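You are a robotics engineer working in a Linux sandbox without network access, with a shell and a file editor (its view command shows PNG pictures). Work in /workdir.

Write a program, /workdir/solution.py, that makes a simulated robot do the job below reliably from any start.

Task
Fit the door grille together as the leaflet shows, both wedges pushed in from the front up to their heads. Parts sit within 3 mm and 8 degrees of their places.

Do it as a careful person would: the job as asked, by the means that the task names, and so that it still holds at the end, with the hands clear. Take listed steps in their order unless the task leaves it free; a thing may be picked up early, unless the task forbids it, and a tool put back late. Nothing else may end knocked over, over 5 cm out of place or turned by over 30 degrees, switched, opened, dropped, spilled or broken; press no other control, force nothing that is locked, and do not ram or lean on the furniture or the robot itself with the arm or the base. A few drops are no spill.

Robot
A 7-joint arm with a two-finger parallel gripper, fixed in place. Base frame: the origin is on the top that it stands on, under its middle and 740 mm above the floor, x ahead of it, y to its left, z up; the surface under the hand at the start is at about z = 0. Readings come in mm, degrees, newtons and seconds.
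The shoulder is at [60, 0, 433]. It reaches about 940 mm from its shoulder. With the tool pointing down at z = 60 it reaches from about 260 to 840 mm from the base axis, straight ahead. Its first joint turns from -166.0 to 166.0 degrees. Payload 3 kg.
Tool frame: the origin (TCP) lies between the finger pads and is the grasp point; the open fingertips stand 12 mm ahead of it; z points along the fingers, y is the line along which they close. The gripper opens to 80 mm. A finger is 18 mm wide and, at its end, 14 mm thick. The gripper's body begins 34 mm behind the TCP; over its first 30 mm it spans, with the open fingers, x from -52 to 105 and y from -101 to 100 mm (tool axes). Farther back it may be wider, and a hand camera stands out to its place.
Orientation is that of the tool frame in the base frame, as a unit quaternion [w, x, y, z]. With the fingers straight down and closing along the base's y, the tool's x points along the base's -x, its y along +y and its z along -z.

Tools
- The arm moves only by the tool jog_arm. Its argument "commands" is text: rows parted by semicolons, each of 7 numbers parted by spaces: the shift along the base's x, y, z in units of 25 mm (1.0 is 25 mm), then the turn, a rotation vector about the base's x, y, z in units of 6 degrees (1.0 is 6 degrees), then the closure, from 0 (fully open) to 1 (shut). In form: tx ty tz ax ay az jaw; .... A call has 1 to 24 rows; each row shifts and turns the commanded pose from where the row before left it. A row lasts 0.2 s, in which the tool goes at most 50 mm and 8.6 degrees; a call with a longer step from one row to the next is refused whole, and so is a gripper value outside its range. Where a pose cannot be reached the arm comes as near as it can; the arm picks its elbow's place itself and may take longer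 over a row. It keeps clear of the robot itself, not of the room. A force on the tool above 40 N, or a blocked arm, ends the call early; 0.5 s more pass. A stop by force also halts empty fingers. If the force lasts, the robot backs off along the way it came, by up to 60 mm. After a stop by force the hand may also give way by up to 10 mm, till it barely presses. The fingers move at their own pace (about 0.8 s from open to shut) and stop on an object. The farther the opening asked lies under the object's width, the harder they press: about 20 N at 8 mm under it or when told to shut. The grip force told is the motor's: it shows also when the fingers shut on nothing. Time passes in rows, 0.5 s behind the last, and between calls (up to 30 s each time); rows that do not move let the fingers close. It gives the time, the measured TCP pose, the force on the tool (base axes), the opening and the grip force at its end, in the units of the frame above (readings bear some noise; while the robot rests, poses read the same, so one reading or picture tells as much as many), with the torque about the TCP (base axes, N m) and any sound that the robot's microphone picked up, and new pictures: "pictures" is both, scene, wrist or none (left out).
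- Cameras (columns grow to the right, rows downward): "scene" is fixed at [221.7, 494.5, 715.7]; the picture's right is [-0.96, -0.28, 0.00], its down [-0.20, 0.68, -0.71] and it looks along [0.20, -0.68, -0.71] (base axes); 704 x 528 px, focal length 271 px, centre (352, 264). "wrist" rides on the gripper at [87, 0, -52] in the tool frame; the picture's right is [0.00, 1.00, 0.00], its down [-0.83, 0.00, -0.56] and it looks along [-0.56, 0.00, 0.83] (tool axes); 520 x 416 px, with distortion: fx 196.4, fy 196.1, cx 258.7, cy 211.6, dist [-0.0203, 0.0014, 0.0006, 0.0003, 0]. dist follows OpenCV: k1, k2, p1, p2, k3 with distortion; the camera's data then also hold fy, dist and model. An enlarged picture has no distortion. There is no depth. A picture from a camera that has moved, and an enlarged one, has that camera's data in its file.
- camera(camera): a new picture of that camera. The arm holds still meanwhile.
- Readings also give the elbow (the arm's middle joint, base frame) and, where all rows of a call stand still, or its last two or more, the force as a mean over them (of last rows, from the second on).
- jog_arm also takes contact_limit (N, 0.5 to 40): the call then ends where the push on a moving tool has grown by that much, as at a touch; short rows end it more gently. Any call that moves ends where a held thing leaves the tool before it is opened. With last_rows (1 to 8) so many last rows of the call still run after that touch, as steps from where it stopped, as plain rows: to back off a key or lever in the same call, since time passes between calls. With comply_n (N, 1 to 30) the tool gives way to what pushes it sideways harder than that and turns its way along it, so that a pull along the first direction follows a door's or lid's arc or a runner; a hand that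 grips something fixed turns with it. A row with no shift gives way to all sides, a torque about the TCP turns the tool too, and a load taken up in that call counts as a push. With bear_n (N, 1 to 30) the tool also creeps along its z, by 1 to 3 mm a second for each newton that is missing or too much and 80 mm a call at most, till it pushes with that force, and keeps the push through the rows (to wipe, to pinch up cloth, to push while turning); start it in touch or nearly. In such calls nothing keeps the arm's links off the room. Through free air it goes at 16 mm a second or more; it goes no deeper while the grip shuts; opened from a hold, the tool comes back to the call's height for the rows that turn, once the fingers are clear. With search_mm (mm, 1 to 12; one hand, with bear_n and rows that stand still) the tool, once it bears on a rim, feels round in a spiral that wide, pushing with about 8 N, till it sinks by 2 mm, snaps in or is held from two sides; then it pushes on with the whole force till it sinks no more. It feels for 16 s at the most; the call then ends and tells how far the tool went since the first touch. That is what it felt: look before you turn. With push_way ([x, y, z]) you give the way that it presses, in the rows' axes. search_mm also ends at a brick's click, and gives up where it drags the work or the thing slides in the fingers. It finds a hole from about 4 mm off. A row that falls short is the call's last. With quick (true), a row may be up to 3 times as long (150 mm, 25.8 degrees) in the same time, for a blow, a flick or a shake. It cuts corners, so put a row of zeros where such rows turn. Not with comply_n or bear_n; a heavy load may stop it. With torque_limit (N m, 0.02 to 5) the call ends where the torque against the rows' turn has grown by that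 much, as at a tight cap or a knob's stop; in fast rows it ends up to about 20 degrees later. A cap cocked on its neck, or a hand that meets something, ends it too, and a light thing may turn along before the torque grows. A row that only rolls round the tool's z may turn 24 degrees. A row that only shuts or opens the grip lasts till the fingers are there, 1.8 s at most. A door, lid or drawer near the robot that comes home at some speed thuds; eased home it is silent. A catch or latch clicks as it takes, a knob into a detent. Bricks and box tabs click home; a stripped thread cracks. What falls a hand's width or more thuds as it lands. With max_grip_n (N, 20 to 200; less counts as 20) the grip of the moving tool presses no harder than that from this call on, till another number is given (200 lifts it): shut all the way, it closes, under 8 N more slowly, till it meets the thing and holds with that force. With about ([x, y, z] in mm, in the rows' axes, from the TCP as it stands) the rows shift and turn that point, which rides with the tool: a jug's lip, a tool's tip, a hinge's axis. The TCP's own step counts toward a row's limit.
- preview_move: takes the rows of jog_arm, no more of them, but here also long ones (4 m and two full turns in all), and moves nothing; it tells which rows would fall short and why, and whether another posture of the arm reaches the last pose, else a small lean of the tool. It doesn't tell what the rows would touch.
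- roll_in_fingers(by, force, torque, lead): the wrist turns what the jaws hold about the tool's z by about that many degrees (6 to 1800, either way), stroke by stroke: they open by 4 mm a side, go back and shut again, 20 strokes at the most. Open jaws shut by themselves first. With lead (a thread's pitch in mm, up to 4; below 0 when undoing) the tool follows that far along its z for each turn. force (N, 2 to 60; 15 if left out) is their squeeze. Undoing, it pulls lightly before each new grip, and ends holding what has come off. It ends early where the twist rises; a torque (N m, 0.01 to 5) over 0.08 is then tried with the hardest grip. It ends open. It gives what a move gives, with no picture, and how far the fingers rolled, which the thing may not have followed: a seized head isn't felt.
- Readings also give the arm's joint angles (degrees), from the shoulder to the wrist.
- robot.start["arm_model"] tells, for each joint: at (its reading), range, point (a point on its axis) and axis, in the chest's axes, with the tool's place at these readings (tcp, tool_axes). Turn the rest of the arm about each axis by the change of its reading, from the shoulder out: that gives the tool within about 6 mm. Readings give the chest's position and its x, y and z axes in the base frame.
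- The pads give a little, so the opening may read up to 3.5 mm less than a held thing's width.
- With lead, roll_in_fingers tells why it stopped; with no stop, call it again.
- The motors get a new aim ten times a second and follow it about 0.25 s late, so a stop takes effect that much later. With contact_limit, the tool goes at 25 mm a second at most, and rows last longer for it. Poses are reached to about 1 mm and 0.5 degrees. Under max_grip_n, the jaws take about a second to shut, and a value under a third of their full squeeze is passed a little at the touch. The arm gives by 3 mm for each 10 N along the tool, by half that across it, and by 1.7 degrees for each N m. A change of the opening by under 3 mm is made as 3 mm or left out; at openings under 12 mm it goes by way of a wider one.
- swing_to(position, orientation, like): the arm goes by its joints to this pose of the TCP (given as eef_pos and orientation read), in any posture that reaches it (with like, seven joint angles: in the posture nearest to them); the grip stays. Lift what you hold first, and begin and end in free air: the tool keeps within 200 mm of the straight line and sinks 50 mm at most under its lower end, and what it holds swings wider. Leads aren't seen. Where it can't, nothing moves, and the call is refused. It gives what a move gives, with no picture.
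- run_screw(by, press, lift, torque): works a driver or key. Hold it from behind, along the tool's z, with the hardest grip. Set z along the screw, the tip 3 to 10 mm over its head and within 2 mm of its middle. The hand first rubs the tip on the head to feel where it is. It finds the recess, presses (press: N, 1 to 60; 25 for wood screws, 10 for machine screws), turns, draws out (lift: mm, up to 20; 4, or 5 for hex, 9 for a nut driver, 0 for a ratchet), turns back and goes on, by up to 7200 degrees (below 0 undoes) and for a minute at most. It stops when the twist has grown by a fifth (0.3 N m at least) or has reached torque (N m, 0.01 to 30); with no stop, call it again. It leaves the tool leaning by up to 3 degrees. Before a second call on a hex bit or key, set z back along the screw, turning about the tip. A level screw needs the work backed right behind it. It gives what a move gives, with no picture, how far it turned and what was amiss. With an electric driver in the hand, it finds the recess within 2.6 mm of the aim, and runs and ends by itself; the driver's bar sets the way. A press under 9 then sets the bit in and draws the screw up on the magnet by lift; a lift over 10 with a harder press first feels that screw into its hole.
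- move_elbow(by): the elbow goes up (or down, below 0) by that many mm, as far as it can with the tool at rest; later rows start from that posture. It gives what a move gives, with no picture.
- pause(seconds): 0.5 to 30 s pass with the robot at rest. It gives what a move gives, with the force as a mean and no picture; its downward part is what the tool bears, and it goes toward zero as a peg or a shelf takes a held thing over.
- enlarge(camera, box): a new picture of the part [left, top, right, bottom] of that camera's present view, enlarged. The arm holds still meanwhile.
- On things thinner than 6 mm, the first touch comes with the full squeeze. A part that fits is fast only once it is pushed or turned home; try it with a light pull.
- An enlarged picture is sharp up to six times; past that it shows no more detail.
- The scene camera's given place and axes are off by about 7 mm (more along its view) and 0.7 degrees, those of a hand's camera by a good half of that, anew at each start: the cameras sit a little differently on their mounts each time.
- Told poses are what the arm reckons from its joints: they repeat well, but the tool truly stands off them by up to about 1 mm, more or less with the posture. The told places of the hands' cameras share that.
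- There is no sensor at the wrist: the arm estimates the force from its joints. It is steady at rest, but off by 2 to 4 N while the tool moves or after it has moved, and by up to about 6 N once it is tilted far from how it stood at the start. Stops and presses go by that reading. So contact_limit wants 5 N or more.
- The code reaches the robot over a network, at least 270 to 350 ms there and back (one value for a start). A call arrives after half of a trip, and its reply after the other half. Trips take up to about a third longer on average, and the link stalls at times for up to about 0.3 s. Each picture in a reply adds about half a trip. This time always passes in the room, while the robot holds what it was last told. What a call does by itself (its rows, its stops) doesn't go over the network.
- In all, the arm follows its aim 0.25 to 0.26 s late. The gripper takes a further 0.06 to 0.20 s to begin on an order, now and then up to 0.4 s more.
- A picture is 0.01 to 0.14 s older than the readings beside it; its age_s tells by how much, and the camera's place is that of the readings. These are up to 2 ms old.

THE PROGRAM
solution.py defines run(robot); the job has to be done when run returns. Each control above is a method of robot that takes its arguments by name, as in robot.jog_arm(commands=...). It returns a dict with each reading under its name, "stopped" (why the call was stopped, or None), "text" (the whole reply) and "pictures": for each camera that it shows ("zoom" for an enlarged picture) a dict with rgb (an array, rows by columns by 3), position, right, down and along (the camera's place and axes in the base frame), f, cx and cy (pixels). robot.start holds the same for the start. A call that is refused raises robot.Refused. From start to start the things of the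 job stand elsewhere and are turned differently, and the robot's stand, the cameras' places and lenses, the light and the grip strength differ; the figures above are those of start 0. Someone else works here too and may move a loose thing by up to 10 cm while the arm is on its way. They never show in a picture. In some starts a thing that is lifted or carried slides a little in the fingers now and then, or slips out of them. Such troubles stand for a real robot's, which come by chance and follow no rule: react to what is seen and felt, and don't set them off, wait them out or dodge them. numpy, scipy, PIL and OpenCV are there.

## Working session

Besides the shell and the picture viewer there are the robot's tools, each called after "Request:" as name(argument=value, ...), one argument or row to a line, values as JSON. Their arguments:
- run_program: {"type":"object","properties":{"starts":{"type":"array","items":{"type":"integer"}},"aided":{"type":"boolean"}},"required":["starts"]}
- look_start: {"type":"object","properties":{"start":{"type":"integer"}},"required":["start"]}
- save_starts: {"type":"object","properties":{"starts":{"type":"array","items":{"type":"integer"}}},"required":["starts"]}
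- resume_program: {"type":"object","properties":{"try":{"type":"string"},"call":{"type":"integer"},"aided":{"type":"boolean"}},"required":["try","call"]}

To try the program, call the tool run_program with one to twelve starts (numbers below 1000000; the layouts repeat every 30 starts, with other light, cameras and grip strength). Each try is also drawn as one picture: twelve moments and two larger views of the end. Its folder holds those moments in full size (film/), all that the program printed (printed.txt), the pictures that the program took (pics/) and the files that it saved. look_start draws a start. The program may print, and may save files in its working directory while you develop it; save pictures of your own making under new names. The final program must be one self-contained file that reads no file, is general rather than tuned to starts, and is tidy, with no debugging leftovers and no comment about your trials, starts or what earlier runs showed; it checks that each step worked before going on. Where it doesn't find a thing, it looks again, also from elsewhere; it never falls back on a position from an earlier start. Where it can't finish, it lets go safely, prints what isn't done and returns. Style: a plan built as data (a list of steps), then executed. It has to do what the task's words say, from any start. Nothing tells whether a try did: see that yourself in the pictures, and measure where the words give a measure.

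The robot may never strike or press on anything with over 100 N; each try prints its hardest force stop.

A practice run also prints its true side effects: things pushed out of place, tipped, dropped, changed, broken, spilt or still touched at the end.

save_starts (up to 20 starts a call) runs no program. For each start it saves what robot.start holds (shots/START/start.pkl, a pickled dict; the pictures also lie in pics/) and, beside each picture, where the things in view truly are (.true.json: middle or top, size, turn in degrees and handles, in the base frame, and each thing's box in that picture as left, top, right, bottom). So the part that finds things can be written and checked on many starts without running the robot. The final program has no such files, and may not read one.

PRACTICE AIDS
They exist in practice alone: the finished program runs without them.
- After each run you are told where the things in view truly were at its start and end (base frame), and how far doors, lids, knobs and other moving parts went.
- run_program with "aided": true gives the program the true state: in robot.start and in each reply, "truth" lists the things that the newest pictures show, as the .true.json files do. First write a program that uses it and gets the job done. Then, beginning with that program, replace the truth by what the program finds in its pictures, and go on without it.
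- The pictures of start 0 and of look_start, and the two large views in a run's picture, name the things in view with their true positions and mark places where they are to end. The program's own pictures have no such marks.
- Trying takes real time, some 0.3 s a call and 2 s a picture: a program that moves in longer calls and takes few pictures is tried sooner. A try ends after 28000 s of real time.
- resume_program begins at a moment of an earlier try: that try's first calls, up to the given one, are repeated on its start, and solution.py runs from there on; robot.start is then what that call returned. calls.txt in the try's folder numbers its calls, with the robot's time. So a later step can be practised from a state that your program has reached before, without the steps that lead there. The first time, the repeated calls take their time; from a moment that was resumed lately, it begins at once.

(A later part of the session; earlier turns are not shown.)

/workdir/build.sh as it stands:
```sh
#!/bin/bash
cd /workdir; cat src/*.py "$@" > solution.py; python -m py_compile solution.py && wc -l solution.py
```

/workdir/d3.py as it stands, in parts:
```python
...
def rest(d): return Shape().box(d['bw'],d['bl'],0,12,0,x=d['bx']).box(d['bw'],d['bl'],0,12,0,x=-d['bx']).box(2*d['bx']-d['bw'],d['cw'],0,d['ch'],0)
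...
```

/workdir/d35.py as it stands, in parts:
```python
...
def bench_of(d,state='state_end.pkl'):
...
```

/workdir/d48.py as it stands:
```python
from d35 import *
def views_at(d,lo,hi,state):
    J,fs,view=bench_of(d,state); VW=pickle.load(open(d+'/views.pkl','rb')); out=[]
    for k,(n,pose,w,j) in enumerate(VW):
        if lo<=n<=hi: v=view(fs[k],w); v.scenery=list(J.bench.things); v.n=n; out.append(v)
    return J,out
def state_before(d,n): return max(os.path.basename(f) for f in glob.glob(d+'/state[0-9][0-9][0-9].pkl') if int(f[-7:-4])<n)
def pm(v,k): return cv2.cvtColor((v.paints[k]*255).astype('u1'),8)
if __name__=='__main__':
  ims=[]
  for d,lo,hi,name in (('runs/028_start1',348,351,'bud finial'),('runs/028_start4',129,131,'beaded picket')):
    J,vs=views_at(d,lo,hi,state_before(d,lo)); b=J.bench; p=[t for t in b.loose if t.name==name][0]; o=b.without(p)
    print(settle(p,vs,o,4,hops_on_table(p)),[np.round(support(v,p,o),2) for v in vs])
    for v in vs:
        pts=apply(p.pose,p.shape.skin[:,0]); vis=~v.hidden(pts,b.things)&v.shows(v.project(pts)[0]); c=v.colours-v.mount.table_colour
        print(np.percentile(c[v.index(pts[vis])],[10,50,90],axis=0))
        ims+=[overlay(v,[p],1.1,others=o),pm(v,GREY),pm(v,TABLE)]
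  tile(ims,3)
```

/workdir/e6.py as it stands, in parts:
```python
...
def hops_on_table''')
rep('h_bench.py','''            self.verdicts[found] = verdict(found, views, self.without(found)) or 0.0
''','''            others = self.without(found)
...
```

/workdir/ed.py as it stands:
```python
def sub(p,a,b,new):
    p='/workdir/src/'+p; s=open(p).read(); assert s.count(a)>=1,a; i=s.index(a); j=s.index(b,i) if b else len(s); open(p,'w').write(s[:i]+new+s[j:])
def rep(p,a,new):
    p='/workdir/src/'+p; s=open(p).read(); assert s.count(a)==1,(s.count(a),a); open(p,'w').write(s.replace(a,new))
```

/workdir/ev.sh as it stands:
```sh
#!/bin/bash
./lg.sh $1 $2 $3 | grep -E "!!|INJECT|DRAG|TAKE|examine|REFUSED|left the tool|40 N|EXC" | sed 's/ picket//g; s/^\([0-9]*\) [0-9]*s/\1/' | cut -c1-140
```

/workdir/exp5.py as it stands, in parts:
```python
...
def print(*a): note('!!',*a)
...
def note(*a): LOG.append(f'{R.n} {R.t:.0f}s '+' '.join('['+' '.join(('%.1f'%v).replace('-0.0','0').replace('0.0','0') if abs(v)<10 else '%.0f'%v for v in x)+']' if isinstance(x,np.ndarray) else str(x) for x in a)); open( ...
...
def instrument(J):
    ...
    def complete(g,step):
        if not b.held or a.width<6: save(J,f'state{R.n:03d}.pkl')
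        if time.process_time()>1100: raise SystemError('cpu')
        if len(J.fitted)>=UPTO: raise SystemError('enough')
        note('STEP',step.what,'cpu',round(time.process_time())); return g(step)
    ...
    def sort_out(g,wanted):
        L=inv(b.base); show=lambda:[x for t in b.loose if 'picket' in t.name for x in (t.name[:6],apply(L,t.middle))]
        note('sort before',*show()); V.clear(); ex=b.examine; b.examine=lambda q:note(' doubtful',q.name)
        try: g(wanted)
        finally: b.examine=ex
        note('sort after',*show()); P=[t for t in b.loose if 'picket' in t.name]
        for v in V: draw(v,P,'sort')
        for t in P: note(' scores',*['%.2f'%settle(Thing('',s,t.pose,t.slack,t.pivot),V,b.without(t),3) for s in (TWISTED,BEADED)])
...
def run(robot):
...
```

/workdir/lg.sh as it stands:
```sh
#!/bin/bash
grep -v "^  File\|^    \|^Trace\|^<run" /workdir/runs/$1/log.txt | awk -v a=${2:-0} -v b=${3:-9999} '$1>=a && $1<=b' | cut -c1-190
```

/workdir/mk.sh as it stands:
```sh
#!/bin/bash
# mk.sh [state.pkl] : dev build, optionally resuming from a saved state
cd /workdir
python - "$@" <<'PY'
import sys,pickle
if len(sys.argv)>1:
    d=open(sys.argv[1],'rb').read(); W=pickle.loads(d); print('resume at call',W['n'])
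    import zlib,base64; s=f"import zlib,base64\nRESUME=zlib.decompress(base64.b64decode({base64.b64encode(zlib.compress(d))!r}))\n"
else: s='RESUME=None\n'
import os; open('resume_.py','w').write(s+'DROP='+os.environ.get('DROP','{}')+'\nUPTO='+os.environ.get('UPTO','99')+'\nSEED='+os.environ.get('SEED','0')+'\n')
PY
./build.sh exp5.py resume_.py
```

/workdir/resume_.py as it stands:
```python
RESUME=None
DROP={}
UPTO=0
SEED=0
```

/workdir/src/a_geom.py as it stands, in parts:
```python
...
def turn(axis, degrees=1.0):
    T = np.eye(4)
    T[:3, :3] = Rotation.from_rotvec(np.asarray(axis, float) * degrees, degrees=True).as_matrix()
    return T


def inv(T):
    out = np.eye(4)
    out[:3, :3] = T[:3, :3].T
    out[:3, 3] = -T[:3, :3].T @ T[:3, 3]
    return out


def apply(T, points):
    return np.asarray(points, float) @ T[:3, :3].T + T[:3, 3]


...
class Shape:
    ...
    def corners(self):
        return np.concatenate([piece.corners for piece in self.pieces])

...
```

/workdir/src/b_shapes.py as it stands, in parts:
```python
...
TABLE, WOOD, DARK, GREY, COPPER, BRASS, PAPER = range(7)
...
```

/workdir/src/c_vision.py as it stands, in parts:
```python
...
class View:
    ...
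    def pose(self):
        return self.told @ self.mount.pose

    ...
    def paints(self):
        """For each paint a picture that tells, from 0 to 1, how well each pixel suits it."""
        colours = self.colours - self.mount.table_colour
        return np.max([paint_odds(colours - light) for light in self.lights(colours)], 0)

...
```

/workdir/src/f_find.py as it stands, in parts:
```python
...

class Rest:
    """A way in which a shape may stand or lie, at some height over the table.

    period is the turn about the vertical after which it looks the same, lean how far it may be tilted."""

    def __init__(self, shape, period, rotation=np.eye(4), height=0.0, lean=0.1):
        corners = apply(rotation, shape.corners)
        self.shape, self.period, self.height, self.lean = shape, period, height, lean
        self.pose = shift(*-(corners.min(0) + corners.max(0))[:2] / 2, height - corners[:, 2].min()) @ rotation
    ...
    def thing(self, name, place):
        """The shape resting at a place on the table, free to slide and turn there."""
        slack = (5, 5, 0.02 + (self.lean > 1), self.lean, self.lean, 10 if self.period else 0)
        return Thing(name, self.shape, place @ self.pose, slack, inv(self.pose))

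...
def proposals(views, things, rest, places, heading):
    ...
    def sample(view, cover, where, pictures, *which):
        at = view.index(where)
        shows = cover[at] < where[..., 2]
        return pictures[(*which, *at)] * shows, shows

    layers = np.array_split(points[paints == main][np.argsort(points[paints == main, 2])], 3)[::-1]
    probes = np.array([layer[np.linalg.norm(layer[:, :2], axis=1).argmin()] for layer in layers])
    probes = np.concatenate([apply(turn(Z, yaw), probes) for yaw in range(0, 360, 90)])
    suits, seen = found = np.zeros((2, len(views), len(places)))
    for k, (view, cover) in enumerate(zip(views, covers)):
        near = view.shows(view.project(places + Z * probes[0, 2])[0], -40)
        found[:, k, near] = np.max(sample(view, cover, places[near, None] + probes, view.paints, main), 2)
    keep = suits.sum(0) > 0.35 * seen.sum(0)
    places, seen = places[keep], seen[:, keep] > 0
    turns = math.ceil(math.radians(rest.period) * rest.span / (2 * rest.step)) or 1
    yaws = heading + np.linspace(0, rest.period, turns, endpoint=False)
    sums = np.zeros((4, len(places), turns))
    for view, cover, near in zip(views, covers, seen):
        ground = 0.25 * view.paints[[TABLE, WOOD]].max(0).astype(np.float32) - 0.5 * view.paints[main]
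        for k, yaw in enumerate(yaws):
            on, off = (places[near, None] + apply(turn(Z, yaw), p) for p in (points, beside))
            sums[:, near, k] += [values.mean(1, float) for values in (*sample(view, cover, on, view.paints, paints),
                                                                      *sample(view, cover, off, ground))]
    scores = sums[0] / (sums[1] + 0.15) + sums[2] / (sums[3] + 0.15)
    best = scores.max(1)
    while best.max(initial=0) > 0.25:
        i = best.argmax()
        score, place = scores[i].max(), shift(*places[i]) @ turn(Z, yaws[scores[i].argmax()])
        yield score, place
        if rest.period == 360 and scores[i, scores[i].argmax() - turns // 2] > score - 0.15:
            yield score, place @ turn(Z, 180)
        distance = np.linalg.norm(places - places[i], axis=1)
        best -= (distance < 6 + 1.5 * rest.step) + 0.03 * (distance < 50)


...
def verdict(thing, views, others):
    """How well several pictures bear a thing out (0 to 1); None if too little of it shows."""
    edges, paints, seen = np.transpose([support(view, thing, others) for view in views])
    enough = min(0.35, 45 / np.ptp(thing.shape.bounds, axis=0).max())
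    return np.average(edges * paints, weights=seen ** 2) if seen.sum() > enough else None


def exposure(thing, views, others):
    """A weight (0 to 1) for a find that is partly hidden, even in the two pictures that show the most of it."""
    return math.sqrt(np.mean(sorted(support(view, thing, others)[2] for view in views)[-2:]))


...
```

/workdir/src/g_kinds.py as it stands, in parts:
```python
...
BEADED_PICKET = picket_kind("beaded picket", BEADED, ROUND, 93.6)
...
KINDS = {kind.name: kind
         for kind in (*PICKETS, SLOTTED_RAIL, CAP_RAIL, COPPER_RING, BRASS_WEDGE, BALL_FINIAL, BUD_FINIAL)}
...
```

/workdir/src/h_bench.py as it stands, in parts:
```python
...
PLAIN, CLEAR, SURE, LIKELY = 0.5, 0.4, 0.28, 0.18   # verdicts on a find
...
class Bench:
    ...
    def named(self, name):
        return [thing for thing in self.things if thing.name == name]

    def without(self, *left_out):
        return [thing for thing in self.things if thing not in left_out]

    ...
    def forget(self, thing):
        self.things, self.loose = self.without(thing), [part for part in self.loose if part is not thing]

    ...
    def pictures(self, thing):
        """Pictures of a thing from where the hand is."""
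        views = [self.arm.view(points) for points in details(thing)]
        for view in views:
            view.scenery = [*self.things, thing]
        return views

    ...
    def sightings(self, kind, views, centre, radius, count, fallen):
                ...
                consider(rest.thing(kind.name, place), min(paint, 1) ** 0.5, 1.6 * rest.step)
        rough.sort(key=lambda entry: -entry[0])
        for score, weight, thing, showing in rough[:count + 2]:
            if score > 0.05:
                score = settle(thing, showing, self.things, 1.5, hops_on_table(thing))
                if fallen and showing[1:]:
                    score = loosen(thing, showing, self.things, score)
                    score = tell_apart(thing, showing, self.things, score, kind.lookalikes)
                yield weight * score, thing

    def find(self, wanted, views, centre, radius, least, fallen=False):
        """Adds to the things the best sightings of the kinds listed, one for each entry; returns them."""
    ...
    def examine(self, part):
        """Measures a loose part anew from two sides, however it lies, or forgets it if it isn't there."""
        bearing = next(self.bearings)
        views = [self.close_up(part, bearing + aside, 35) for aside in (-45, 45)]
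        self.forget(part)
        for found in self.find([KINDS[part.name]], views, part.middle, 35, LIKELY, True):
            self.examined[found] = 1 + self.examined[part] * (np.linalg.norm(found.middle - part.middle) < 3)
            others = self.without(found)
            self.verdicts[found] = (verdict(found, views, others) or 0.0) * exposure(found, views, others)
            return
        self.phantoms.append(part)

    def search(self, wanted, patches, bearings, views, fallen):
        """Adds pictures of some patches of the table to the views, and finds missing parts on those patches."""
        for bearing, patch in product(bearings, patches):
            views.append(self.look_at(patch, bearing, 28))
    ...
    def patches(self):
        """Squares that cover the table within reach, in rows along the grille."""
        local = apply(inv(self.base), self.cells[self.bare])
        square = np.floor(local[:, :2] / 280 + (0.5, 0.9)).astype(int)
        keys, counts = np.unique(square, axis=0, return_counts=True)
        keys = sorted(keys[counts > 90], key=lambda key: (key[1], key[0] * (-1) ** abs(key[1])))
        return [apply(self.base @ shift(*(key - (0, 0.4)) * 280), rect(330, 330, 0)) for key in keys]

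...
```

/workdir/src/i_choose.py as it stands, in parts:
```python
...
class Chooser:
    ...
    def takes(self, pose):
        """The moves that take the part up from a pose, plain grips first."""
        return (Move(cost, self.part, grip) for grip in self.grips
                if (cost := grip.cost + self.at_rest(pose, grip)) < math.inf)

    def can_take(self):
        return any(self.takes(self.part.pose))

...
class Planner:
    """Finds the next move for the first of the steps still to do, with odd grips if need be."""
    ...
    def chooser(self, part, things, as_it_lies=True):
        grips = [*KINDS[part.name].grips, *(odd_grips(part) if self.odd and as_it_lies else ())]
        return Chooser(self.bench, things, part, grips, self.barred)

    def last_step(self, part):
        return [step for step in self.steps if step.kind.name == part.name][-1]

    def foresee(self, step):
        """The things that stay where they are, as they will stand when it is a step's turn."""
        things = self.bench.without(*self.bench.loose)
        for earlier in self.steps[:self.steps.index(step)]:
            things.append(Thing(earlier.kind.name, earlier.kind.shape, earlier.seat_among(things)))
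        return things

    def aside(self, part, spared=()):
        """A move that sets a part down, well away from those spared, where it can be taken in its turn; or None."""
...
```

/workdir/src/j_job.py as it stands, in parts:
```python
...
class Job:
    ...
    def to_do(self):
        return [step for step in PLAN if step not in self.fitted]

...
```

```bash
cd /workdir; ./lg.sh 036_start13 84 178 | cut -c1-200; ./lg.sh 036_start13 250 290 | cut -c1-200
```

```text
86 242s  confirm slotted rail True 0.82 [-0.5 0.3 -0.1 0 0.5 -0.3] TRUE [1.2 0.2 0.1] tilt 0/0
86 242s STEP left twisted picket cpu 119
86 242s TAKE twisted picket [814 11 95] cost 0.8 tilt 0 
91 253s  confirm twisted picket True 0.59 [-0.9 -0.2 0 0.1 -0.3 0] TRUE [0.1 -1.1 0] tilt 0/0
96 264s  width 9.5
98 268s INJECT twisted picket [-316 27 367]
100 271s !! left twisted picket: it has left the fingers
100 271s STEP left twisted picket cpu 124
105 284s  find ['twiste'] twiste [-302 23 117] TRUE [1.1 -0.9 0] tilt 0/0
109 323s  find ['twiste'] twiste [-302 22 95] TRUE [-11 -13 0] tilt 0/0
109 323s  examine twisted picket 0.42 [-302 22 95] TRUE [-11 -13 0] tilt 0/0
113 342s  find ['twiste'] twiste [-183 225 83] TRUE [107 190 12] tilt 0/20
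118 380s  find ['twiste'] twiste [-159 202 68] TRUE [131 166 27] tilt 0/28
118 380s  examine twisted picket 0.50 [-159 202 68] TRUE [131 166 27] tilt 0/28
134 422s  find ['twiste'] twiste [-167 282 61] TRUE [123 247 34] tilt 0/47
140 464s  find ['twiste'] twiste [-172 280 61] TRUE [118 245 34] tilt 0/48
140 464s  examine twisted picket 0.29 [-172 280 61] TRUE [118 245 34] tilt 0/48
140 464s TAKE twisted picket [759 11 95] cost 0.8 tilt 0 
144 479s  confirm twisted picket True 0.62 [-0.5 1.1 0 0 0.2 0] TRUE [1.0 -0.1 0] tilt 0/0
149 490s  width 9.5
157 506s  sight 0.56 free 0.56 [-1.3 0.5 -0.2] hand [-0.3 -0.2 0 0.1] base [0.4 0.4 -0.1] TRUE [1.8 0.8 -1.2] tilt 0/0
161 513s  sight 0.53 free 0.57 [-3.2 -1.2 -1.2] hand [-1.1 -0.3 0 0.3] base [0.8 0.3 0] TRUE [2.4 0.3 -2.9] tilt 0/0
163 521s   stop: row 18: the force on the tool changed by as much  [-1.0 -0.8 1.2]
163 521s  pressed [-1.2 0.4 3.1 0 0.1 -0.1] F [-1.0 -0.8 1.2]
167 524s  look_over left twisted p [0 0.3 0.7] 0.62 TRUE [1.5 0.1 0] tilt 0/0
167 524s STEP right twisted picket cpu 414
167 524s TAKE twisted picket [771 23 95] cost 0.8 tilt 1 
170 534s  confirm twisted picket True 0.41 [0.5 1.1 0 0.5 -0.3 0] TRUE [1.9 -1.1 22] tilt 0/0
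175 545s  width 9.7
177 549s INJECT twisted picket [-250 -7.8 388]
252 774s  width 9.7
255 780s   stop: ing left the tool; the commanded pose is now the  [-1.4 -0.1 0.5]
255 780s !! beaded picket: it has left the fingers
255 780s STEP beaded picket cpu 512
260 793s  find ['beaded'] beaded [13 30 33] TRUE [1.7 1.9 2.3] tilt 113/111
265 838s  find ['beaded'] beaded [13 28 34] TRUE [1.3 0 0.8] tilt 113/109
265 838s  examine beaded picket 0.46 [13 28 34] TRUE [1.3 0 0.8] tilt 113/109
269 862s  find ['beaded']
269 862s  find ['beaded']
284 921s  find ['beaded']
284 921s  find ['beaded'] beaded [426 -154 23] TRUE [415 -181 12] tilt 113/77
284 921s EXC SystemError('cpu')
```

```bash
cd /workdir; export OMP_NUM_THREADS=1 OPENBLAS_NUM_THREADS=1; cat > e1.py <<'E'
from ed import *
rep('h_bench.py','''        self.forget(part)
        for found in self.find([KINDS[part.name]], views, part.middle, 35, LIKELY, True):
            self.examined[found] = 1 + self.examined[part] * (np.linalg.norm(found.middle - part.middle) < 3)
            others = self.without(found)
            self.verdicts[found] = (verdict(found, views, others) or 0.0) * exposure(found, views, others)
            return
        self.phantoms.append(part)
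''','''        self.forget(part)
        self.hunches.append(part)
        finds = self.find([KINDS[part.name]], views, part.middle, 35, LIKELY, True)
        self.hunches.pop()
        for found in finds:
            self.examined[found] = 1 + self.examined[part] * (np.linalg.norm(found.middle - part.middle) < 3)
            others = self.without(found)
            self.verdicts[found] = (verdict(found, views, others) or 0.0) * exposure(found, views, others)
        if not finds:
            self.phantoms.append(part)
''')
rep('h_bench.py','''                yield weight * score, thing
''','''                if thing.corners[:, 2].min() > -5:
                    yield weight * score, thing
''')
rep('../exp5.py','''time.process_time()>1100: raise SystemError('cpu')
        if len''','''time.process_time()>1500: raise SystemError('cpu')
        if len''')
rep('../exp5.py','''time.process_time()>1100''','''time.process_time()>1500''')
rep('../exp5.py','''V.clear(); ex=b.examine; b.examine=lambda q:note(' doubtful',q.name)
        try: g(wanted)
        finally: b.examine=ex
''','''V.clear(); g(wanted)
''')
E
python e1.py; cat > d77.py <<'E'
from d48 import *
import cProfile,pstats
d='runs/036_start13'; J,vs=views_at(d,256,284,'state255.pkl'); b=J.bench
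vs=[v for v in vs if not 261<=v.n<=265]
for v in vs: v.scenery=None
print(len(vs)); corners=np.concatenate(b.patches()); centre, radius = corners.mean(0), np.linalg.norm(corners - corners.mean(0), axis=1).max()
cProfile.run('r=b.find([BEADED_PICKET],vs,centre,radius,SURE,True)','prof'); print([apply(inv(b.base),t.middle) for t in r])
pstats.Stats('prof').sort_stats('cumtime').print_stats(22)
E
python d77.py | cut -c1-150 | tail -32
```

```text
Sat Dec 26 09:02:32 2026    prof

         13136881 function calls (13135990 primitive calls) in 224.453 seconds

   Ordered by: cumulative time
   List reduced from 290 to 22 due to restriction <22>

   ncalls  tottime  percall  cumtime  percall filename:lineno(function)
        1    0.000    0.000  224.453  224.453 {built-in method builtins.exec}
        1    0.000    0.000  224.453  224.453 <string>:1(<module>)
        1    0.000    0.000  224.453  224.453 /workdir/src/h_bench.py:300(find)
        4    0.012    0.003  224.447   56.112 /workdir/src/h_bench.py:267(sightings)
      146    4.600    0.032  203.225    1.392 /workdir/src/f_find.py:68(proposals)
    15370   87.185    0.006  128.713    0.008 /workdir/src/f_find.py:74(sample)
    22860   49.233    0.002   50.799    0.002 /workdir/src/f_find.py:94(<genexpr>)
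    17113    5.737    0.000   41.741    0.002 /workdir/src/c_vision.py:106(index)
   912612   21.123    0.000   21.123    0.000 {method 'reduce' of 'numpy.ufunc' objects}
    34583    0.066    0.000   17.356    0.001 {method 'mean' of 'numpy.ndarray' objects}
       99    0.002    0.000   14.549    0.147 /workdir/src/f_find.py:157(settle)
      199    0.002    0.000   14.537    0.073 /workdir/src/f_find.py:159(attempt)
     9047    6.569    0.001   14.517    0.002 /workdir/src/c_vision.py:156(hidden)
      124    0.004    0.000   11.754    0.095 /workdir/src/h_bench.py:271(consider)
     2460    0.273    0.000   11.581    0.005 /workdir/src/f_find.py:109(support)
     5309    0.679    0.000   11.292    0.002 /workdir/src/c_vision.py:173(contour)
   134884   10.589    0.000   10.589    0.000 {method 'astype' of 'numpy.ndarray' objects}
      199    0.085    0.000    9.031    0.045 /workdir/src/c_vision.py:241(fit)
     3440    0.107    0.000    8.410    0.002 /workdir/src/c_vision.py:219(match)
    58401    0.111    0.000    7.677    0.000 {method 'clip' of 'numpy.ndarray' objects}
```

```bash
cd /workdir; export OMP_NUM_THREADS=1 OPENBLAS_NUM_THREADS=1; cat d68.py | head -60; cat > e1.py <<'E'
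from ed import *
sub('f_find.py','''    keep = suits.sum(0) > 0.35 * seen.sum(0)''','''    best = scores.max(1)
''','''    turns = math.ceil(math.radians(rest.period) * rest.span / (2 * rest.step)) or 1
    yaws = heading + np.linspace(0, rest.period, turns, endpoint=False)
    grounds = [0.25 * view.paints[[TABLE, WOOD]].max(0).astype(np.float32) - 0.5 * view.paints[main] for view in views]

    def rate(which, every):
        sums = np.zeros((4, len(which), turns))
        for (k, yaw), (view, cover, ground, near) in product(enumerate(yaws), zip(views, covers, grounds, seen > 0)):
            on, off = (places[which[near[which]], None] + apply(turn(Z, yaw), p[::every]) for p in (points, beside))
            samples = (*sample(view, cover, on, view.paints, paints[::every]), *sample(view, cover, off, ground))
            sums[:, near[which], k] += [values.mean(1, float) for values in samples]
        return sums[0] / (sums[1] + 0.15) + sums[2] / (sums[3] + 0.15)

    likely = np.flatnonzero(suits.sum(0) > 0.35 * seen.sum(0))
    if len(likely) > SHORT_LIST:
        likely = likely[np.argsort(-rate(likely, 7).max(1))[:SHORT_LIST]]
    scores, places = rate(likely, 1), places[likely]
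''')
rep('f_find.py','''        return pictures[(*which, *at)] * shows, shows''','''        return np.where(shows, pictures[(*which, *at)], 0), shows''')
rep('f_find.py','''class Rest:''','''SHORT_LIST = 1000                           # places that are rated in full after a first, rough rating


class Rest:''')
E
python e1.py; python d77.py | cut -c1-150 | head -20
```

```text
from d66 import *
part=int(sys.argv[1]); out=[]; seen=set()
for ci,(d,n,name,sc,loc,off,tilts) in enumerate(CASES):
    key=(d,name,tuple((loc/12).round()))
    if key in seen and sc=='PHANTOM' or (sc!='PHANTOM' and float(sc)>0.6): continue
    seen.add(key)
    if (ci not in map(int,sys.argv[2:])) if sys.argv[2:] else ci%2!=part: continue
    J,vs=views_at(d,n-8,n,state_before(d,n)); b=J.bench; vs=vs[-2:]; c=apply(b.base,loc); T=c+off
    for p in list(b.loose):
        if p.name==name and (np.linalg.norm(p.middle-c)<100 or p.pose[2,2]<0.99): b.forget(p)
    for v in vs: v.scenery=list(b.things)
    t0=time.time(); res=sorted(b.sightings(KINDS[name],vs,c,35,1,True),key=lambda e:-e[0])
    rows=[(s,np.linalg.norm(t.middle-T),angle(t.pose[:3,2],Z),np.array([support(v,t,b.things) for v in vs])) for s,t in res]
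    out.append((ci,rows))
    print(ci,d[5:],n,name[:2],sc,'near' if np.linalg.norm(off)<35 else 'FAR ','t%d'%tilts[0],' | '.join('%.2f e%.0f t%.0f '%r[:3]+' '.join('%d,%d,%d'%tuple(100*x) for x in r[3]) for r in rows[:2]),'%.0fs'%(time.time()-t0),flush=True)
pickle.dump(out,open(f'bench{part}.pkl','wb'))
10
[array([12.08, 27.52, 34.73])]
Sat Dec 26 09:03:54 2026    prof

         14730182 function calls (14729288 primitive calls) in 70.146 seconds

   Ordered by: cumulative time
   List reduced from 291 to 22 due to restriction <22>

   ncalls  tottime  percall  cumtime  percall filename:lineno(function)
        1    0.000    0.000   70.146   70.146 {built-in method builtins.exec}
        1    0.000    0.000   70.146   70.146 <string>:1(<module>)
        1    0.000    0.000   70.145   70.145 /workdir/src/h_bench.py:300(find)
        4    0.003    0.001   70.141   17.535 /workdir/src/h_bench.py:267(sightings)
      146    0.750    0.005   50.401    0.345 /workdir/src/f_find.py:71(proposals)
       26    3.147    0.121   47.236    1.817 /workdir/src/f_find.py:93(rate)
    30610   17.871    0.001   26.873    0.001 /workdir/src/f_find.py:77(sample)
     9061    6.135    0.001   13.618    0.002 /workdir/src/c_vision.py:156(hidden)
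       99    0.002    0.000   13.546    0.137 /workdir/src/f_find.py:164(settle)
      199    0.002    0.000   13.534    0.068 /workdir/src/f_find.py:166(attempt)
```

```bash
cd /workdir; ./mk.sh
```

```text
2519 solution.py
```

Request:
run_program(
  starts=[32,34,36,37,41,43],
  aided=true,
)

```text
start 32: the program ran to its end; ended at 827 s after 435 calls; force stops 0; side effects: none; picture: runs/038_start32/film.png
truly, at the start (base frame, mm): twisted picket middle [815.0, -190.0, 95.0], turned 180.0 degrees; ball finial middle [535.0, -258.0, 21.0], turned -45.0 degrees; beaded picket middle [705.0, -190.0, 95.0], turned -180.0 degrees; bud finial middle [286.0, -76.0, 22.0], turned -146.0 degrees; twisted picket middle [760.0, -190.0, 95.0], turned 180.0 degrees; ball finial middle [367.0, -284.0, 21.0], turned 134.0 degrees; copper ring middle [790.0, -30.0, 29.0], turned 180.0 degrees; copper ring middle [790.0, -90.0, 29.0], turned 180.0 degrees; copper ring middle [710.0, -30.0, 29.0], turned 180.0 degrees; copper ring middle [710.0, -90.0, 29.0], turned 180.0 degrees; slotted rail middle [483.0, -88.0, 11.0], turned 178.0 degrees; cap rail middle [470.0, 7.0, 16.0], turned 180.0 degrees; brass wedge middle [417.0, 69.0, 10.0], turned -42.0 degrees; brass wedge middle [208.0, -76.0, 10.0], turned 164.0 degrees
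truly, at the end (base frame, mm): twisted picket middle [420.0, -155.0, 99.0], turned 179.0 degrees; ball finial middle [520.0, -155.0, 190.0], turned -45.0 degrees; beaded picket middle [470.0, -155.0, 99.0], turned -179.0 degrees; bud finial middle [470.0, -155.0, 191.0], turned -132.0 degrees; twisted picket middle [520.0, -155.0, 99.0], turned -180.0 degrees; ball finial middle [420.0, -155.0, 190.0], turned 179.0 degrees; copper ring middle [445.0, -155.0, 137.0], turned -180.0 degrees; copper ring middle [545.0, -155.0, 137.0], turned 180.0 degrees; copper ring middle [395.0, -155.0, 137.0], turned -180.0 degrees; copper ring middle [495.0, -155.0, 137.0], turned 180.0 degrees; slotted rail middle [470.0, -155.0, 118.0], turned 0.0 degrees; cap rail middle [469.0, -155.0, 165.0], turned 180.0 degrees; brass wedge middle [572.0, -156.0, 179.0], turned -180.0 degrees; brass wedge middle [368.0, -156.0, 179.0], turned 179.0 degrees; leaflet middle [539.0, -424.0, 133.0], turned -179.0 degrees
2 setbacks 14 fitted; t 825.8 cpu 113 MB 313

start 34: the program ran to its end; ended at 904 s after 471 calls; force stops 0; side effects: none; picture: runs/038_start34/film.png
truly, at the start (base frame, mm): twisted picket middle [815.0, -190.0, 95.0], turned 180.0 degrees; ball finial middle [405.0, -102.0, 21.0], turned 116.0 degrees; beaded picket middle [705.0, -190.0, 95.0], turned -180.0 degrees; bud finial middle [199.0, -262.0, 22.0], turned -11.0 degrees; twisted picket middle [760.0, -190.0, 95.0], turned 180.0 degrees; ball finial middle [361.0, 63.0, 21.0], turned -52.0 degrees; copper ring middle [790.0, -30.0, 29.0], turned 180.0 degrees; copper ring middle [790.0, -90.0, 29.0], turned 180.0 degrees; copper ring middle [710.0, -30.0, 29.0], turned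 180.0 degrees; copper ring middle [710.0, -90.0, 29.0], turned 180.0 degrees; slotted rail middle [450.0, -48.0, 16.0], turned -179.0 degrees; cap rail middle [470.0, 7.0, 16.0], turned 180.0 degrees; brass wedge middle [278.0, -62.0, 10.0], turned -156.0 degrees; brass wedge middle [193.0, 53.0, 10.0], turned 162.0 degrees; leaflet middle [507.0, -383.0, 133.0], turned 169.0 degrees
truly, at the end (base frame, mm): twisted picket middle [520.0, -156.0, 99.0], turned -179.0 degrees; ball finial middle [420.0, -154.0, 190.0], turned 131.0 degrees; beaded picket middle [470.0, -155.0, 99.0], turned -179.0 degrees; bud finial middle [470.0, -156.0, 191.0], turned -79.0 degrees; twisted picket middle [420.0, -155.0, 99.0], turned -180.0 degrees; ball finial middle [520.0, -157.0, 190.0], turned -51.0 degrees; copper ring middle [546.0, -155.0, 137.0], turned 179.0 degrees; copper ring middle [395.0, -155.0, 137.0], turned 180.0 degrees; copper ring middle [446.0, -155.0, 137.0], turned 180.0 degrees; copper ring middle [495.0, -155.0, 137.0], turned 180.0 degrees; slotted rail middle [470.0, -155.0, 118.0], turned 0.0 degrees; cap rail middle [469.0, -156.0, 165.0], turned 180.0 degrees; brass wedge middle [572.0, -156.0, 179.0], turned 180.0 degrees; brass wedge middle [368.0, -156.0, 179.0], turned 179.0 degrees; leaflet middle [507.0, -383.0, 133.0], turned 169.0 degrees
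2 setbacks 14 fitted; t 903.8 cpu 132 MB 325

start 36: the program ran to its end; ended at 855 s after 442 calls; force stops 0; side effects: none; picture: runs/038_start36/film.png
truly, at the start (base frame, mm): twisted picket middle [815.0, 10.0, 95.0], turned 180.0 degrees; ball finial middle [466.0, -28.0, 21.0], turned 75.0 degrees; beaded picket middle [705.0, 10.0, 95.0], turned -180.0 degrees; bud finial middle [333.0, 283.0, 22.0], turned 76.0 degrees; twisted picket middle [760.0, 10.0, 95.0], turned 180.0 degrees; ball finial middle [265.0, 70.0, 21.0], turned -158.0 degrees; copper ring middle [790.0, 170.0, 29.0], turned 180.0 degrees; copper ring middle [790.0, 110.0, 29.0], turned 180.0 degrees; copper ring middle [710.0, 170.0, 29.0], turned 180.0 degrees; copper ring middle [710.0, 110.0, 29.0], turned 180.0 degrees; slotted rail middle [484.0, 116.0, 11.0], turned -180.0 degrees; cap rail middle [470.0, 207.0, 16.0], turned 180.0 degrees; brass wedge middle [217.0, 105.0, 10.0], turned 173.0 degrees; brass wedge middle [223.0, 227.0, 10.0], turned 156.0 degrees
truly, at the end (base frame, mm): twisted picket middle [520.0, 45.0, 99.0], turned -179.0 degrees; ball finial middle [421.0, 44.0, 190.0], turned 46.0 degrees; beaded picket middle [470.0, 45.0, 99.0], turned -178.0 degrees; bud finial middle [470.0, 45.0, 191.0], turned 76.0 degrees; twisted picket middle [420.0, 45.0, 99.0], turned -180.0 degrees; ball finial middle [521.0, 46.0, 190.0], turned -158.0 degrees; copper ring middle [394.0, 45.0, 137.0], turned -180.0 degrees; copper ring middle [545.0, 45.0, 137.0], turned -180.0 degrees; copper ring middle [445.0, 45.0, 137.0], turned -180.0 degrees; copper ring middle [495.0, 45.0, 137.0], turned 180.0 degrees; slotted rail middle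 [470.0, 45.0, 118.0], turned 180.0 degrees; cap rail middle [469.0, 45.0, 165.0], turned -180.0 degrees; brass wedge middle [368.0, 44.0, 179.0], turned -180.0 degrees; brass wedge middle [572.0, 45.0, 179.0], turned -180.0 degrees; leaflet middle [460.0, -212.0, 133.0], turned 178.0 degrees
1 setbacks 14 fitted; t 854.4 cpu 120 MB 290

start 37: the program ran to its end; ended at 989 s after 498 calls; force stops 0; side effects: none; picture: runs/038_start37/film.png
truly, at the start (base frame, mm): twisted picket middle [815.0, 10.0, 95.0], turned 180.0 degrees; ball finial middle [469.0, -10.0, 21.0], turned -39.0 degrees; beaded picket middle [705.0, 10.0, 95.0], turned -180.0 degrees; bud finial middle [274.0, 19.0, 22.0], turned -63.0 degrees; twisted picket middle [760.0, 10.0, 95.0], turned 180.0 degrees; ball finial middle [176.0, 7.0, 21.0], turned 178.0 degrees; copper ring middle [790.0, 170.0, 29.0], turned 180.0 degrees; copper ring middle [790.0, 110.0, 29.0], turned 180.0 degrees; copper ring middle [710.0, 170.0, 29.0], turned 180.0 degrees; copper ring middle [710.0, 110.0, 29.0], turned 180.0 degrees; slotted rail middle [414.0, 117.0, 11.0], turned -179.0 degrees; cap rail middle [470.0, 207.0, 16.0], turned 180.0 degrees; brass wedge middle [309.0, 203.0, 10.0], turned 148.0 degrees; brass wedge middle [199.0, 196.0, 10.0], turned -174.0 degrees
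truly, at the end (base frame, mm): twisted picket middle [420.0, 45.0, 99.0], turned -171.0 degrees; ball finial middle [521.0, 46.0, 190.0], turned -143.0 degrees; beaded picket middle [470.0, 45.0, 99.0], turned -178.0 degrees; bud finial middle [471.0, 45.0, 191.0], turned -72.0 degrees; twisted picket middle [520.0, 45.0, 99.0], turned -179.0 degrees; ball finial middle [421.0, 45.0, 190.0], turned 172.0 degrees; copper ring middle [395.0, 45.0, 137.0], turned 180.0 degrees; copper ring middle [496.0, 45.0, 137.0], turned 180.0 degrees; copper ring middle [446.0, 45.0, 137.0], turned -180.0 degrees; copper ring middle [545.0, 45.0, 137.0], turned 180.0 degrees; slotted rail middle [470.0, 45.0, 118.0], turned 180.0 degrees; cap rail middle [470.0, 45.0, 165.0], turned -180.0 degrees; brass wedge middle [572.0, 45.0, 179.0], turned -180.0 degrees; brass wedge middle [368.0, 44.0, 179.0], turned -178.0 degrees; leaflet middle [585.0, -186.0, 133.0], turned 175.0 degrees
4 setbacks 14 fitted; t 988.5 cpu 155 MB 292

start 41: the program ran to its end; ended at 801 s after 434 calls; force stops 0; side effects: none; picture: runs/038_start41/film.png
truly, at the start (base frame, mm): twisted picket middle [442.0, -711.0, 95.0], turned 135.0 degrees; ball finial middle [200.0, -212.0, 21.0], turned 120.0 degrees; beaded picket middle [364.0, -633.0, 95.0], turned 135.0 degrees; bud finial middle [21.0, -332.0, 22.0], turned 124.0 degrees; twisted picket middle [403.0, -672.0, 95.0], turned 135.0 degrees; ball finial middle [23.0, -395.0, 21.0], turned -98.0 degrees; copper ring middle [537.0, -580.0, 29.0], turned 135.0 degrees; copper ring middle [495.0, -622.0, 29.0], turned 135.0 degrees; copper ring middle [481.0, -523.0, 29.0], turned 135.0 degrees; copper ring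 middle [438.0, -566.0, 29.0], turned 135.0 degrees; slotted rail middle [276.0, -368.0, 16.0], turned 145.0 degrees; cap rail middle [337.0, -327.0, 16.0], turned 135.0 degrees; brass wedge middle [166.0, -177.0, 10.0], turned 122.0 degrees; brass wedge middle [21.0, -189.0, 10.0], turned 152.0 degrees
truly, at the end (base frame, mm): twisted picket middle [187.0, -406.0, 99.0], turned 136.0 degrees; ball finial middle [188.0, -406.0, 190.0], turned 120.0 degrees; beaded picket middle [223.0, -442.0, 99.0], turned 135.0 degrees; bud finial middle [223.0, -442.0, 191.0], turned 124.0 degrees; twisted picket middle [258.0, -477.0, 99.0], turned 136.0 degrees; ball finial middle [258.0, -477.0, 190.0], turned -99.0 degrees; copper ring middle [170.0, -390.0, 137.0], turned 135.0 degrees; copper ring middle [206.0, -425.0, 137.0], turned 135.0 degrees; copper ring middle [276.0, -496.0, 137.0], turned 135.0 degrees; copper ring middle [241.0, -461.0, 137.0], turned 135.0 degrees; slotted rail middle [223.0, -443.0, 118.0], turned 135.0 degrees; cap rail middle [223.0, -442.0, 165.0], turned 135.0 degrees; brass wedge middle [150.0, -370.0, 179.0], turned 135.0 degrees; brass wedge middle [294.0, -514.0, 179.0], turned 135.0 degrees; leaflet middle [2.0, -621.0, 133.0], turned 141.0 degrees
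1 setbacks 14 fitted; t 800.6 cpu 118 MB 341

start 43: the program ran to its end; ended at 863 s after 410 calls; force stops 0; side effects: none; picture: runs/038_start43/film.png
truly, at the start (base frame, mm): twisted picket middle [815.0, 10.0, 95.0], turned 180.0 degrees; ball finial middle [260.0, -120.0, 21.0], turned -140.0 degrees; beaded picket middle [705.0, 10.0, 95.0], turned 180.0 degrees; bud finial middle [295.0, 240.0, 22.0], turned -165.0 degrees; twisted picket middle [760.0, 10.0, 95.0], turned 180.0 degrees; ball finial middle [270.0, 2.0, 21.0], turned 145.0 degrees; copper ring middle [790.0, 170.0, 29.0], turned 180.0 degrees; copper ring middle [790.0, 110.0, 29.0], turned 180.0 degrees; copper ring middle [710.0, 170.0, 29.0], turned 180.0 degrees; copper ring middle [710.0, 110.0, 29.0], turned 180.0 degrees; slotted rail middle [497.0, 139.0, 16.0], turned -167.0 degrees; cap rail middle [470.0, 207.0, 16.0], turned 180.0 degrees; brass wedge middle [294.0, 152.0, 10.0], turned 167.0 degrees; brass wedge middle [203.0, 234.0, 10.0], turned -175.0 degrees
truly, at the end (base frame, mm): twisted picket middle [520.0, 45.0, 99.0], turned -178.0 degrees; ball finial middle [260.0, -120.0, 21.0], turned -140.0 degrees; beaded picket middle [470.0, 45.0, 99.0], turned -179.0 degrees; bud finial middle [295.0, 240.0, 22.0], turned -165.0 degrees; twisted picket middle [420.0, 45.0, 99.0], turned -180.0 degrees; ball finial middle [521.0, 46.0, 190.0], turned 143.0 degrees; copper ring middle [545.0, 45.0, 137.0], turned -180.0 degrees; copper ring middle [445.0, 45.0, 137.0], turned 180.0 degrees; copper ring middle [395.0, 46.0, 137.0], turned -180.0 degrees; copper ring middle [495.0, 45.0, 137.0], turned -180.0 degrees; slotted rail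 middle [470.0, 45.0, 118.0], turned 180.0 degrees; cap rail middle [471.0, 45.0, 165.0], turned 180.0 degrees; brass wedge middle [368.0, 44.0, 179.0], turned 180.0 degrees; brass wedge middle [572.0, 44.0, 179.0], turned -180.0 degrees; leaflet middle [538.0, -158.0, 133.0], turned 173.0 degrees; dust mask middle [-5.0, -240.0, 32.0], turned 171.0 degrees
10 setbacks 12 fitted; t 863.2 cpu 187 MB 289
```

```bash
cd /workdir; for s in 32 34 36 37 41 43; do echo == $s; grep -e '!!' -e 'REFUSED' runs/038_start$s/log.txt | cut -c1-150; done; ./lg.sh 038_start43 360 420 | cut -c1-200;  ./ev.sh 038_start37 | cut -c1-180 | head -40
```

```text
== 32
250 501s !! fourth ring: it is no longer where it was
435 826s !! The grille is together.
== 34
415 770s !! bud finial: it has left the fingers
471 904s !! The grille is together.
== 36
442 854s !! The grille is together.
== 37
56 143s !! left twisted picket: it is no longer where it was
87 206s !! left twisted picket: it has left the fingers
388 789s !! right wedge: the right wedge is not in its seat
498 988s !! The grille is together.
== 41
434 801s !! The grille is together.
== 43
366 744s !! right ball finial: there is no way to take it
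371 758s !! right ball finial: there is no way to take it
379 778s !! right ball finial: there is no way to take it
385 795s !! right ball finial: there is no way to take it
391 811s !! right ball finial: there is no way to take it
396 825s !! right ball finial: there is no way to take it
401 839s !! right ball finial: there is no way to take it
409 859s !! right ball finial: there is no way to take it
409 859s !! Stopped: the right ball finial could not be fitted
410 863s !! Not fitted: right ball finial, bud finial.
366 744s  find ['ball f'] ball f [210 164 21] TRUE [-0.5 0.6 -0.1] tilt 0/0
366 744s  examine ball finial 0.75 [210 164 21] TRUE [-0.5 0.6 -0.1] tilt 0/0
366 744s !! right ball finial: there is no way to take it
366 744s STEP right ball finial cpu 130
371 758s  find ['ball f'] ball f [210 164 21] TRUE [-0.6 0.5 -0.1] tilt 0/0
371 758s  examine ball finial 0.79 [210 164 21] TRUE [-0.6 0.5 -0.1] tilt 0/0
371 758s !! right ball finial: there is no way to take it
371 758s STEP right ball finial cpu 138
379 778s  find ['ball f'] ball f [211 164 21] TRUE [-0.3 0.7 -0.1] tilt 0/0
379 778s  examine ball finial 0.76 [211 164 21] TRUE [-0.3 0.7 -0.1] tilt 0/0
379 778s !! right ball finial: there is no way to take it
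379 778s STEP right ball finial cpu 146
385 795s  find ['ball f'] ball f [210 164 21] TRUE [-0.5 0.7 -0.1] tilt 0/0
385 795s  examine ball finial 0.77 [210 164 21] TRUE [-0.5 0.7 -0.1] tilt 0/0
385 795s !! right ball finial: there is no way to take it
385 795s STEP right ball finial cpu 154
391 811s  find ['ball f'] ball f [211 164 21] TRUE [-0.4 0.6 -0.2] tilt 0/1
391 811s  examine ball finial 0.73 [211 164 21] TRUE [-0.4 0.6 -0.2] tilt 0/1
391 811s !! right ball finial: there is no way to take it
391 811s STEP right ball finial cpu 162
396 825s  find ['ball f'] ball f [211 164 21] TRUE [-0.1 0.5 -0.2] tilt 0/0
396 825s  examine ball finial 0.69 [211 164 21] TRUE [-0.1 0.5 -0.2] tilt 0/0
396 825s !! right ball finial: there is no way to take it
396 825s STEP right ball finial cpu 170
401 839s  find ['ball f'] ball f [211 164 21] TRUE [-0.3 0.2 -0.1] tilt 0/0
401 839s  examine ball finial 0.76 [211 164 21] TRUE [-0.3 0.2 -0.1] tilt 0/0
401 839s !! right ball finial: there is no way to take it
401 839s STEP right ball finial cpu 178
409 859s  find ['ball f'] ball f [211 164 21] TRUE [-0.2 0.6 -0.2] tilt 0/0
409 859s  examine ball finial 0.72 [211 164 21] TRUE [-0.2 0.6 -0.2] tilt 0/0
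409 859s !! right ball finial: there is no way to take it
409 859s !! Stopped: the right ball finial could not be fitted
410 863s !! Not fitted: right ball finial, bud finial.
38  examine copper ring 0.69 [-240 -63 29] TRUE [-0.5 -0.3 -0.2] tilt 0/0
44 TAKE slotted rail [414 117 11] cost 12.0 tilt 1 makeshift to [511 274]
56  examine slotted rail 0.75 [79 -56 4.0] TRUE [-1.0 -0.6 0] tilt 0/0
56 !! left twisted: it is no longer where it was
56 TAKE ball finial [470 -9.0 21] cost 4.2 tilt 22  to [651 245]
76 TAKE twisted [816 11 95] cost 0.8 tilt 0 
87   stop: row 8: the held thing left the tool; the commande [-0.4 -0.6 -0.3]
87 !! left twisted: it has left the fingers
96  examine twisted 0.62 [-344 38 95] TRUE [0 -0.1 0] tilt 0/0
96 TAKE twisted [761 10 95] cost 0.8 tilt 0 
122 TAKE twisted [815 10 95] cost 0.8 tilt 0 
147 TAKE beaded [706 10 95] cost 0.9 tilt 0 
172 DRAG slotted rail [79 -56 4.0] to [179 -56 4.0] tool [134 -55 23] [0.3 0.6 -0.7] cost 48
188  examine slotted rail 0.74 [177 -57 4.0] TRUE [-0.3 -0.8 0] tilt 0/0
188 TAKE slotted rail [293 101 4.0] cost 5.5 tilt 10 
218   stop: row 9: the held thing left the tool; the commande [-0.1 -0.1 -0.4]
224 TAKE copper ring [711 110 29] cost 10.6 tilt 6 
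247 TAKE copper ring [792 110 29] cost 9.2 tilt 0 
271 TAKE copper ring [711 170 29] cost 9.2 tilt 0 
290 TAKE copper ring [791 170 29] cost 10.4 tilt 6 
314 TAKE cap rail [470 207 16] cost 0.0 tilt 0 
339 TAKE brass wedge [309 202 9.0] cost 1.0 tilt 15 
362 TAKE brass wedge [200 196 9.0] cost 3.7 tilt 45 
388 !! right wedge: the right wedge is not in its seat
388 TAKE brass wedge [369 44 178] cost 2.4 tilt 30 
408 TAKE ball finial [651 246 21] cost 0.3 tilt 0 
430 TAKE ball finial [178 5.0 21] cost 16.1 tilt 35 makeshift to [651 245]
449 TAKE ball finial [650 246 21] cost 0.3 tilt 0 
471 TAKE bud finial [275 18 22] cost 7.7 tilt 45 
498 !! The grille is together.
```

```bash
cd /workdir; export OMP_NUM_THREADS=1 OPENBLAS_NUM_THREADS=1; ./ev.sh 038_start43 | cut -c1-150 | head -22; cat > d78.py <<'E'
from d48 import *
d='runs/038_start43'
for st in (sorted(glob.glob(d+'/state[0-9][0-9][0-9].pkl'))[0][-12:],'state366.pkl'):
    J,fs,view=bench_of(d,st); b=J.bench; L=inv(b.base); J.barred=[]
    p=min([t for t in b.loose if t.name=='ball finial'],key=lambda t:np.linalg.norm(apply(L,t.middle)-(210,164,21)))
    for odd in (False,True):
        P=Planner(b,J.to_do(),[],odd); c=P.chooser(p,b.things)
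        T=sorted(c.takes(p.pose),key=lambda m:m.cost); print(st,odd,len(T),[(round(m.cost,1),bool(m.grip.landing),(L@p.pose@m.grip.pose)[:3,2].round(1)) for m in T[:5]])
        print('  later',P.chooser(p,P.foresee(P.last_step(p))).can_take(), 'aside',P.aside(p))
    print(apply(L,b.named('leaflet')[0].corners).round(), b.planes)
E
python d78.py
```

```text
38  examine twisted 0.67 [-290 37 95] TRUE [0.6 0 0] tilt 0/0
44 TAKE slotted rail [496 139 16] cost 7.3 tilt 0  to [450 265]
65 TAKE twisted [815 11 95] cost 0.8 tilt 0 
92 TAKE twisted [760 10 95] cost 0.8 tilt 0 
117 TAKE beaded [705 10 95] cost 0.9 tilt 0 
142 TAKE slotted rail [450 265 4.0] cost 3.0 tilt 0 
177 TAKE copper ring [789 171 29] cost 10.2 tilt 6 
197 TAKE copper ring [711 110 29] cost 9.0 tilt 0 
219 TAKE copper ring [790 111 29] cost 9.0 tilt 1 
240 TAKE copper ring [709 170 29] cost 10.3 tilt 6 
263 TAKE cap rail [469 207 16] cost 0.0 tilt 0 
288 TAKE brass wedge [203 234 10] cost 0.9 tilt 15 
311 TAKE brass wedge [293 151 9.0] cost 1.3 tilt 0 
333 TAKE ball finial [270 1.0 21] cost 5.1 tilt 12 
366  examine ball finial 0.75 [210 164 21] TRUE [-0.5 0.6 -0.1] tilt 0/0
366 !! right ball finial: there is no way to take it
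371  examine ball finial 0.79 [210 164 21] TRUE [-0.6 0.5 -0.1] tilt 0/0
371 !! right ball finial: there is no way to take it
379  examine ball finial 0.76 [211 164 21] TRUE [-0.3 0.7 -0.1] tilt 0/0
379 !! right ball finial: there is no way to take it
385  examine ball finial 0.77 [210 164 21] TRUE [-0.5 0.7 -0.1] tilt 0/0
385 !! right ball finial: there is no way to take it
state044.pkl False 0 []
  later False aside None
state044.pkl True 0 []
  later False aside None
[[ 128.   81.   -0.]
 [ 129.   84.   -0.]
 [-288.  138.    0.]
 [-288.  135.    0.]
 [ 148.  228.  265.]
 [ 148.  231.  265.]
 [-269.  285.  265.]
 [-269.  282.  265.]] [(0, 0, 1, 0), array([ -0.01,   1.  ,   0.  , 263.34])]
state366.pkl False 0 []
  later False aside None
state366.pkl True 0 []
  later False aside None
[[ 128.   81.   -0.]
 [ 129.   84.   -0.]
 [-288.  138.    0.]
 [-288.  135.    0.]
 [ 148.  228.  265.]
 [ 148.  231.  265.]
 [-269.  285.  265.]
 [-269.  282.  265.]] [(0, 0, 1, 0), array([ -0.01,   1.  ,   0.  , 263.34])]
```

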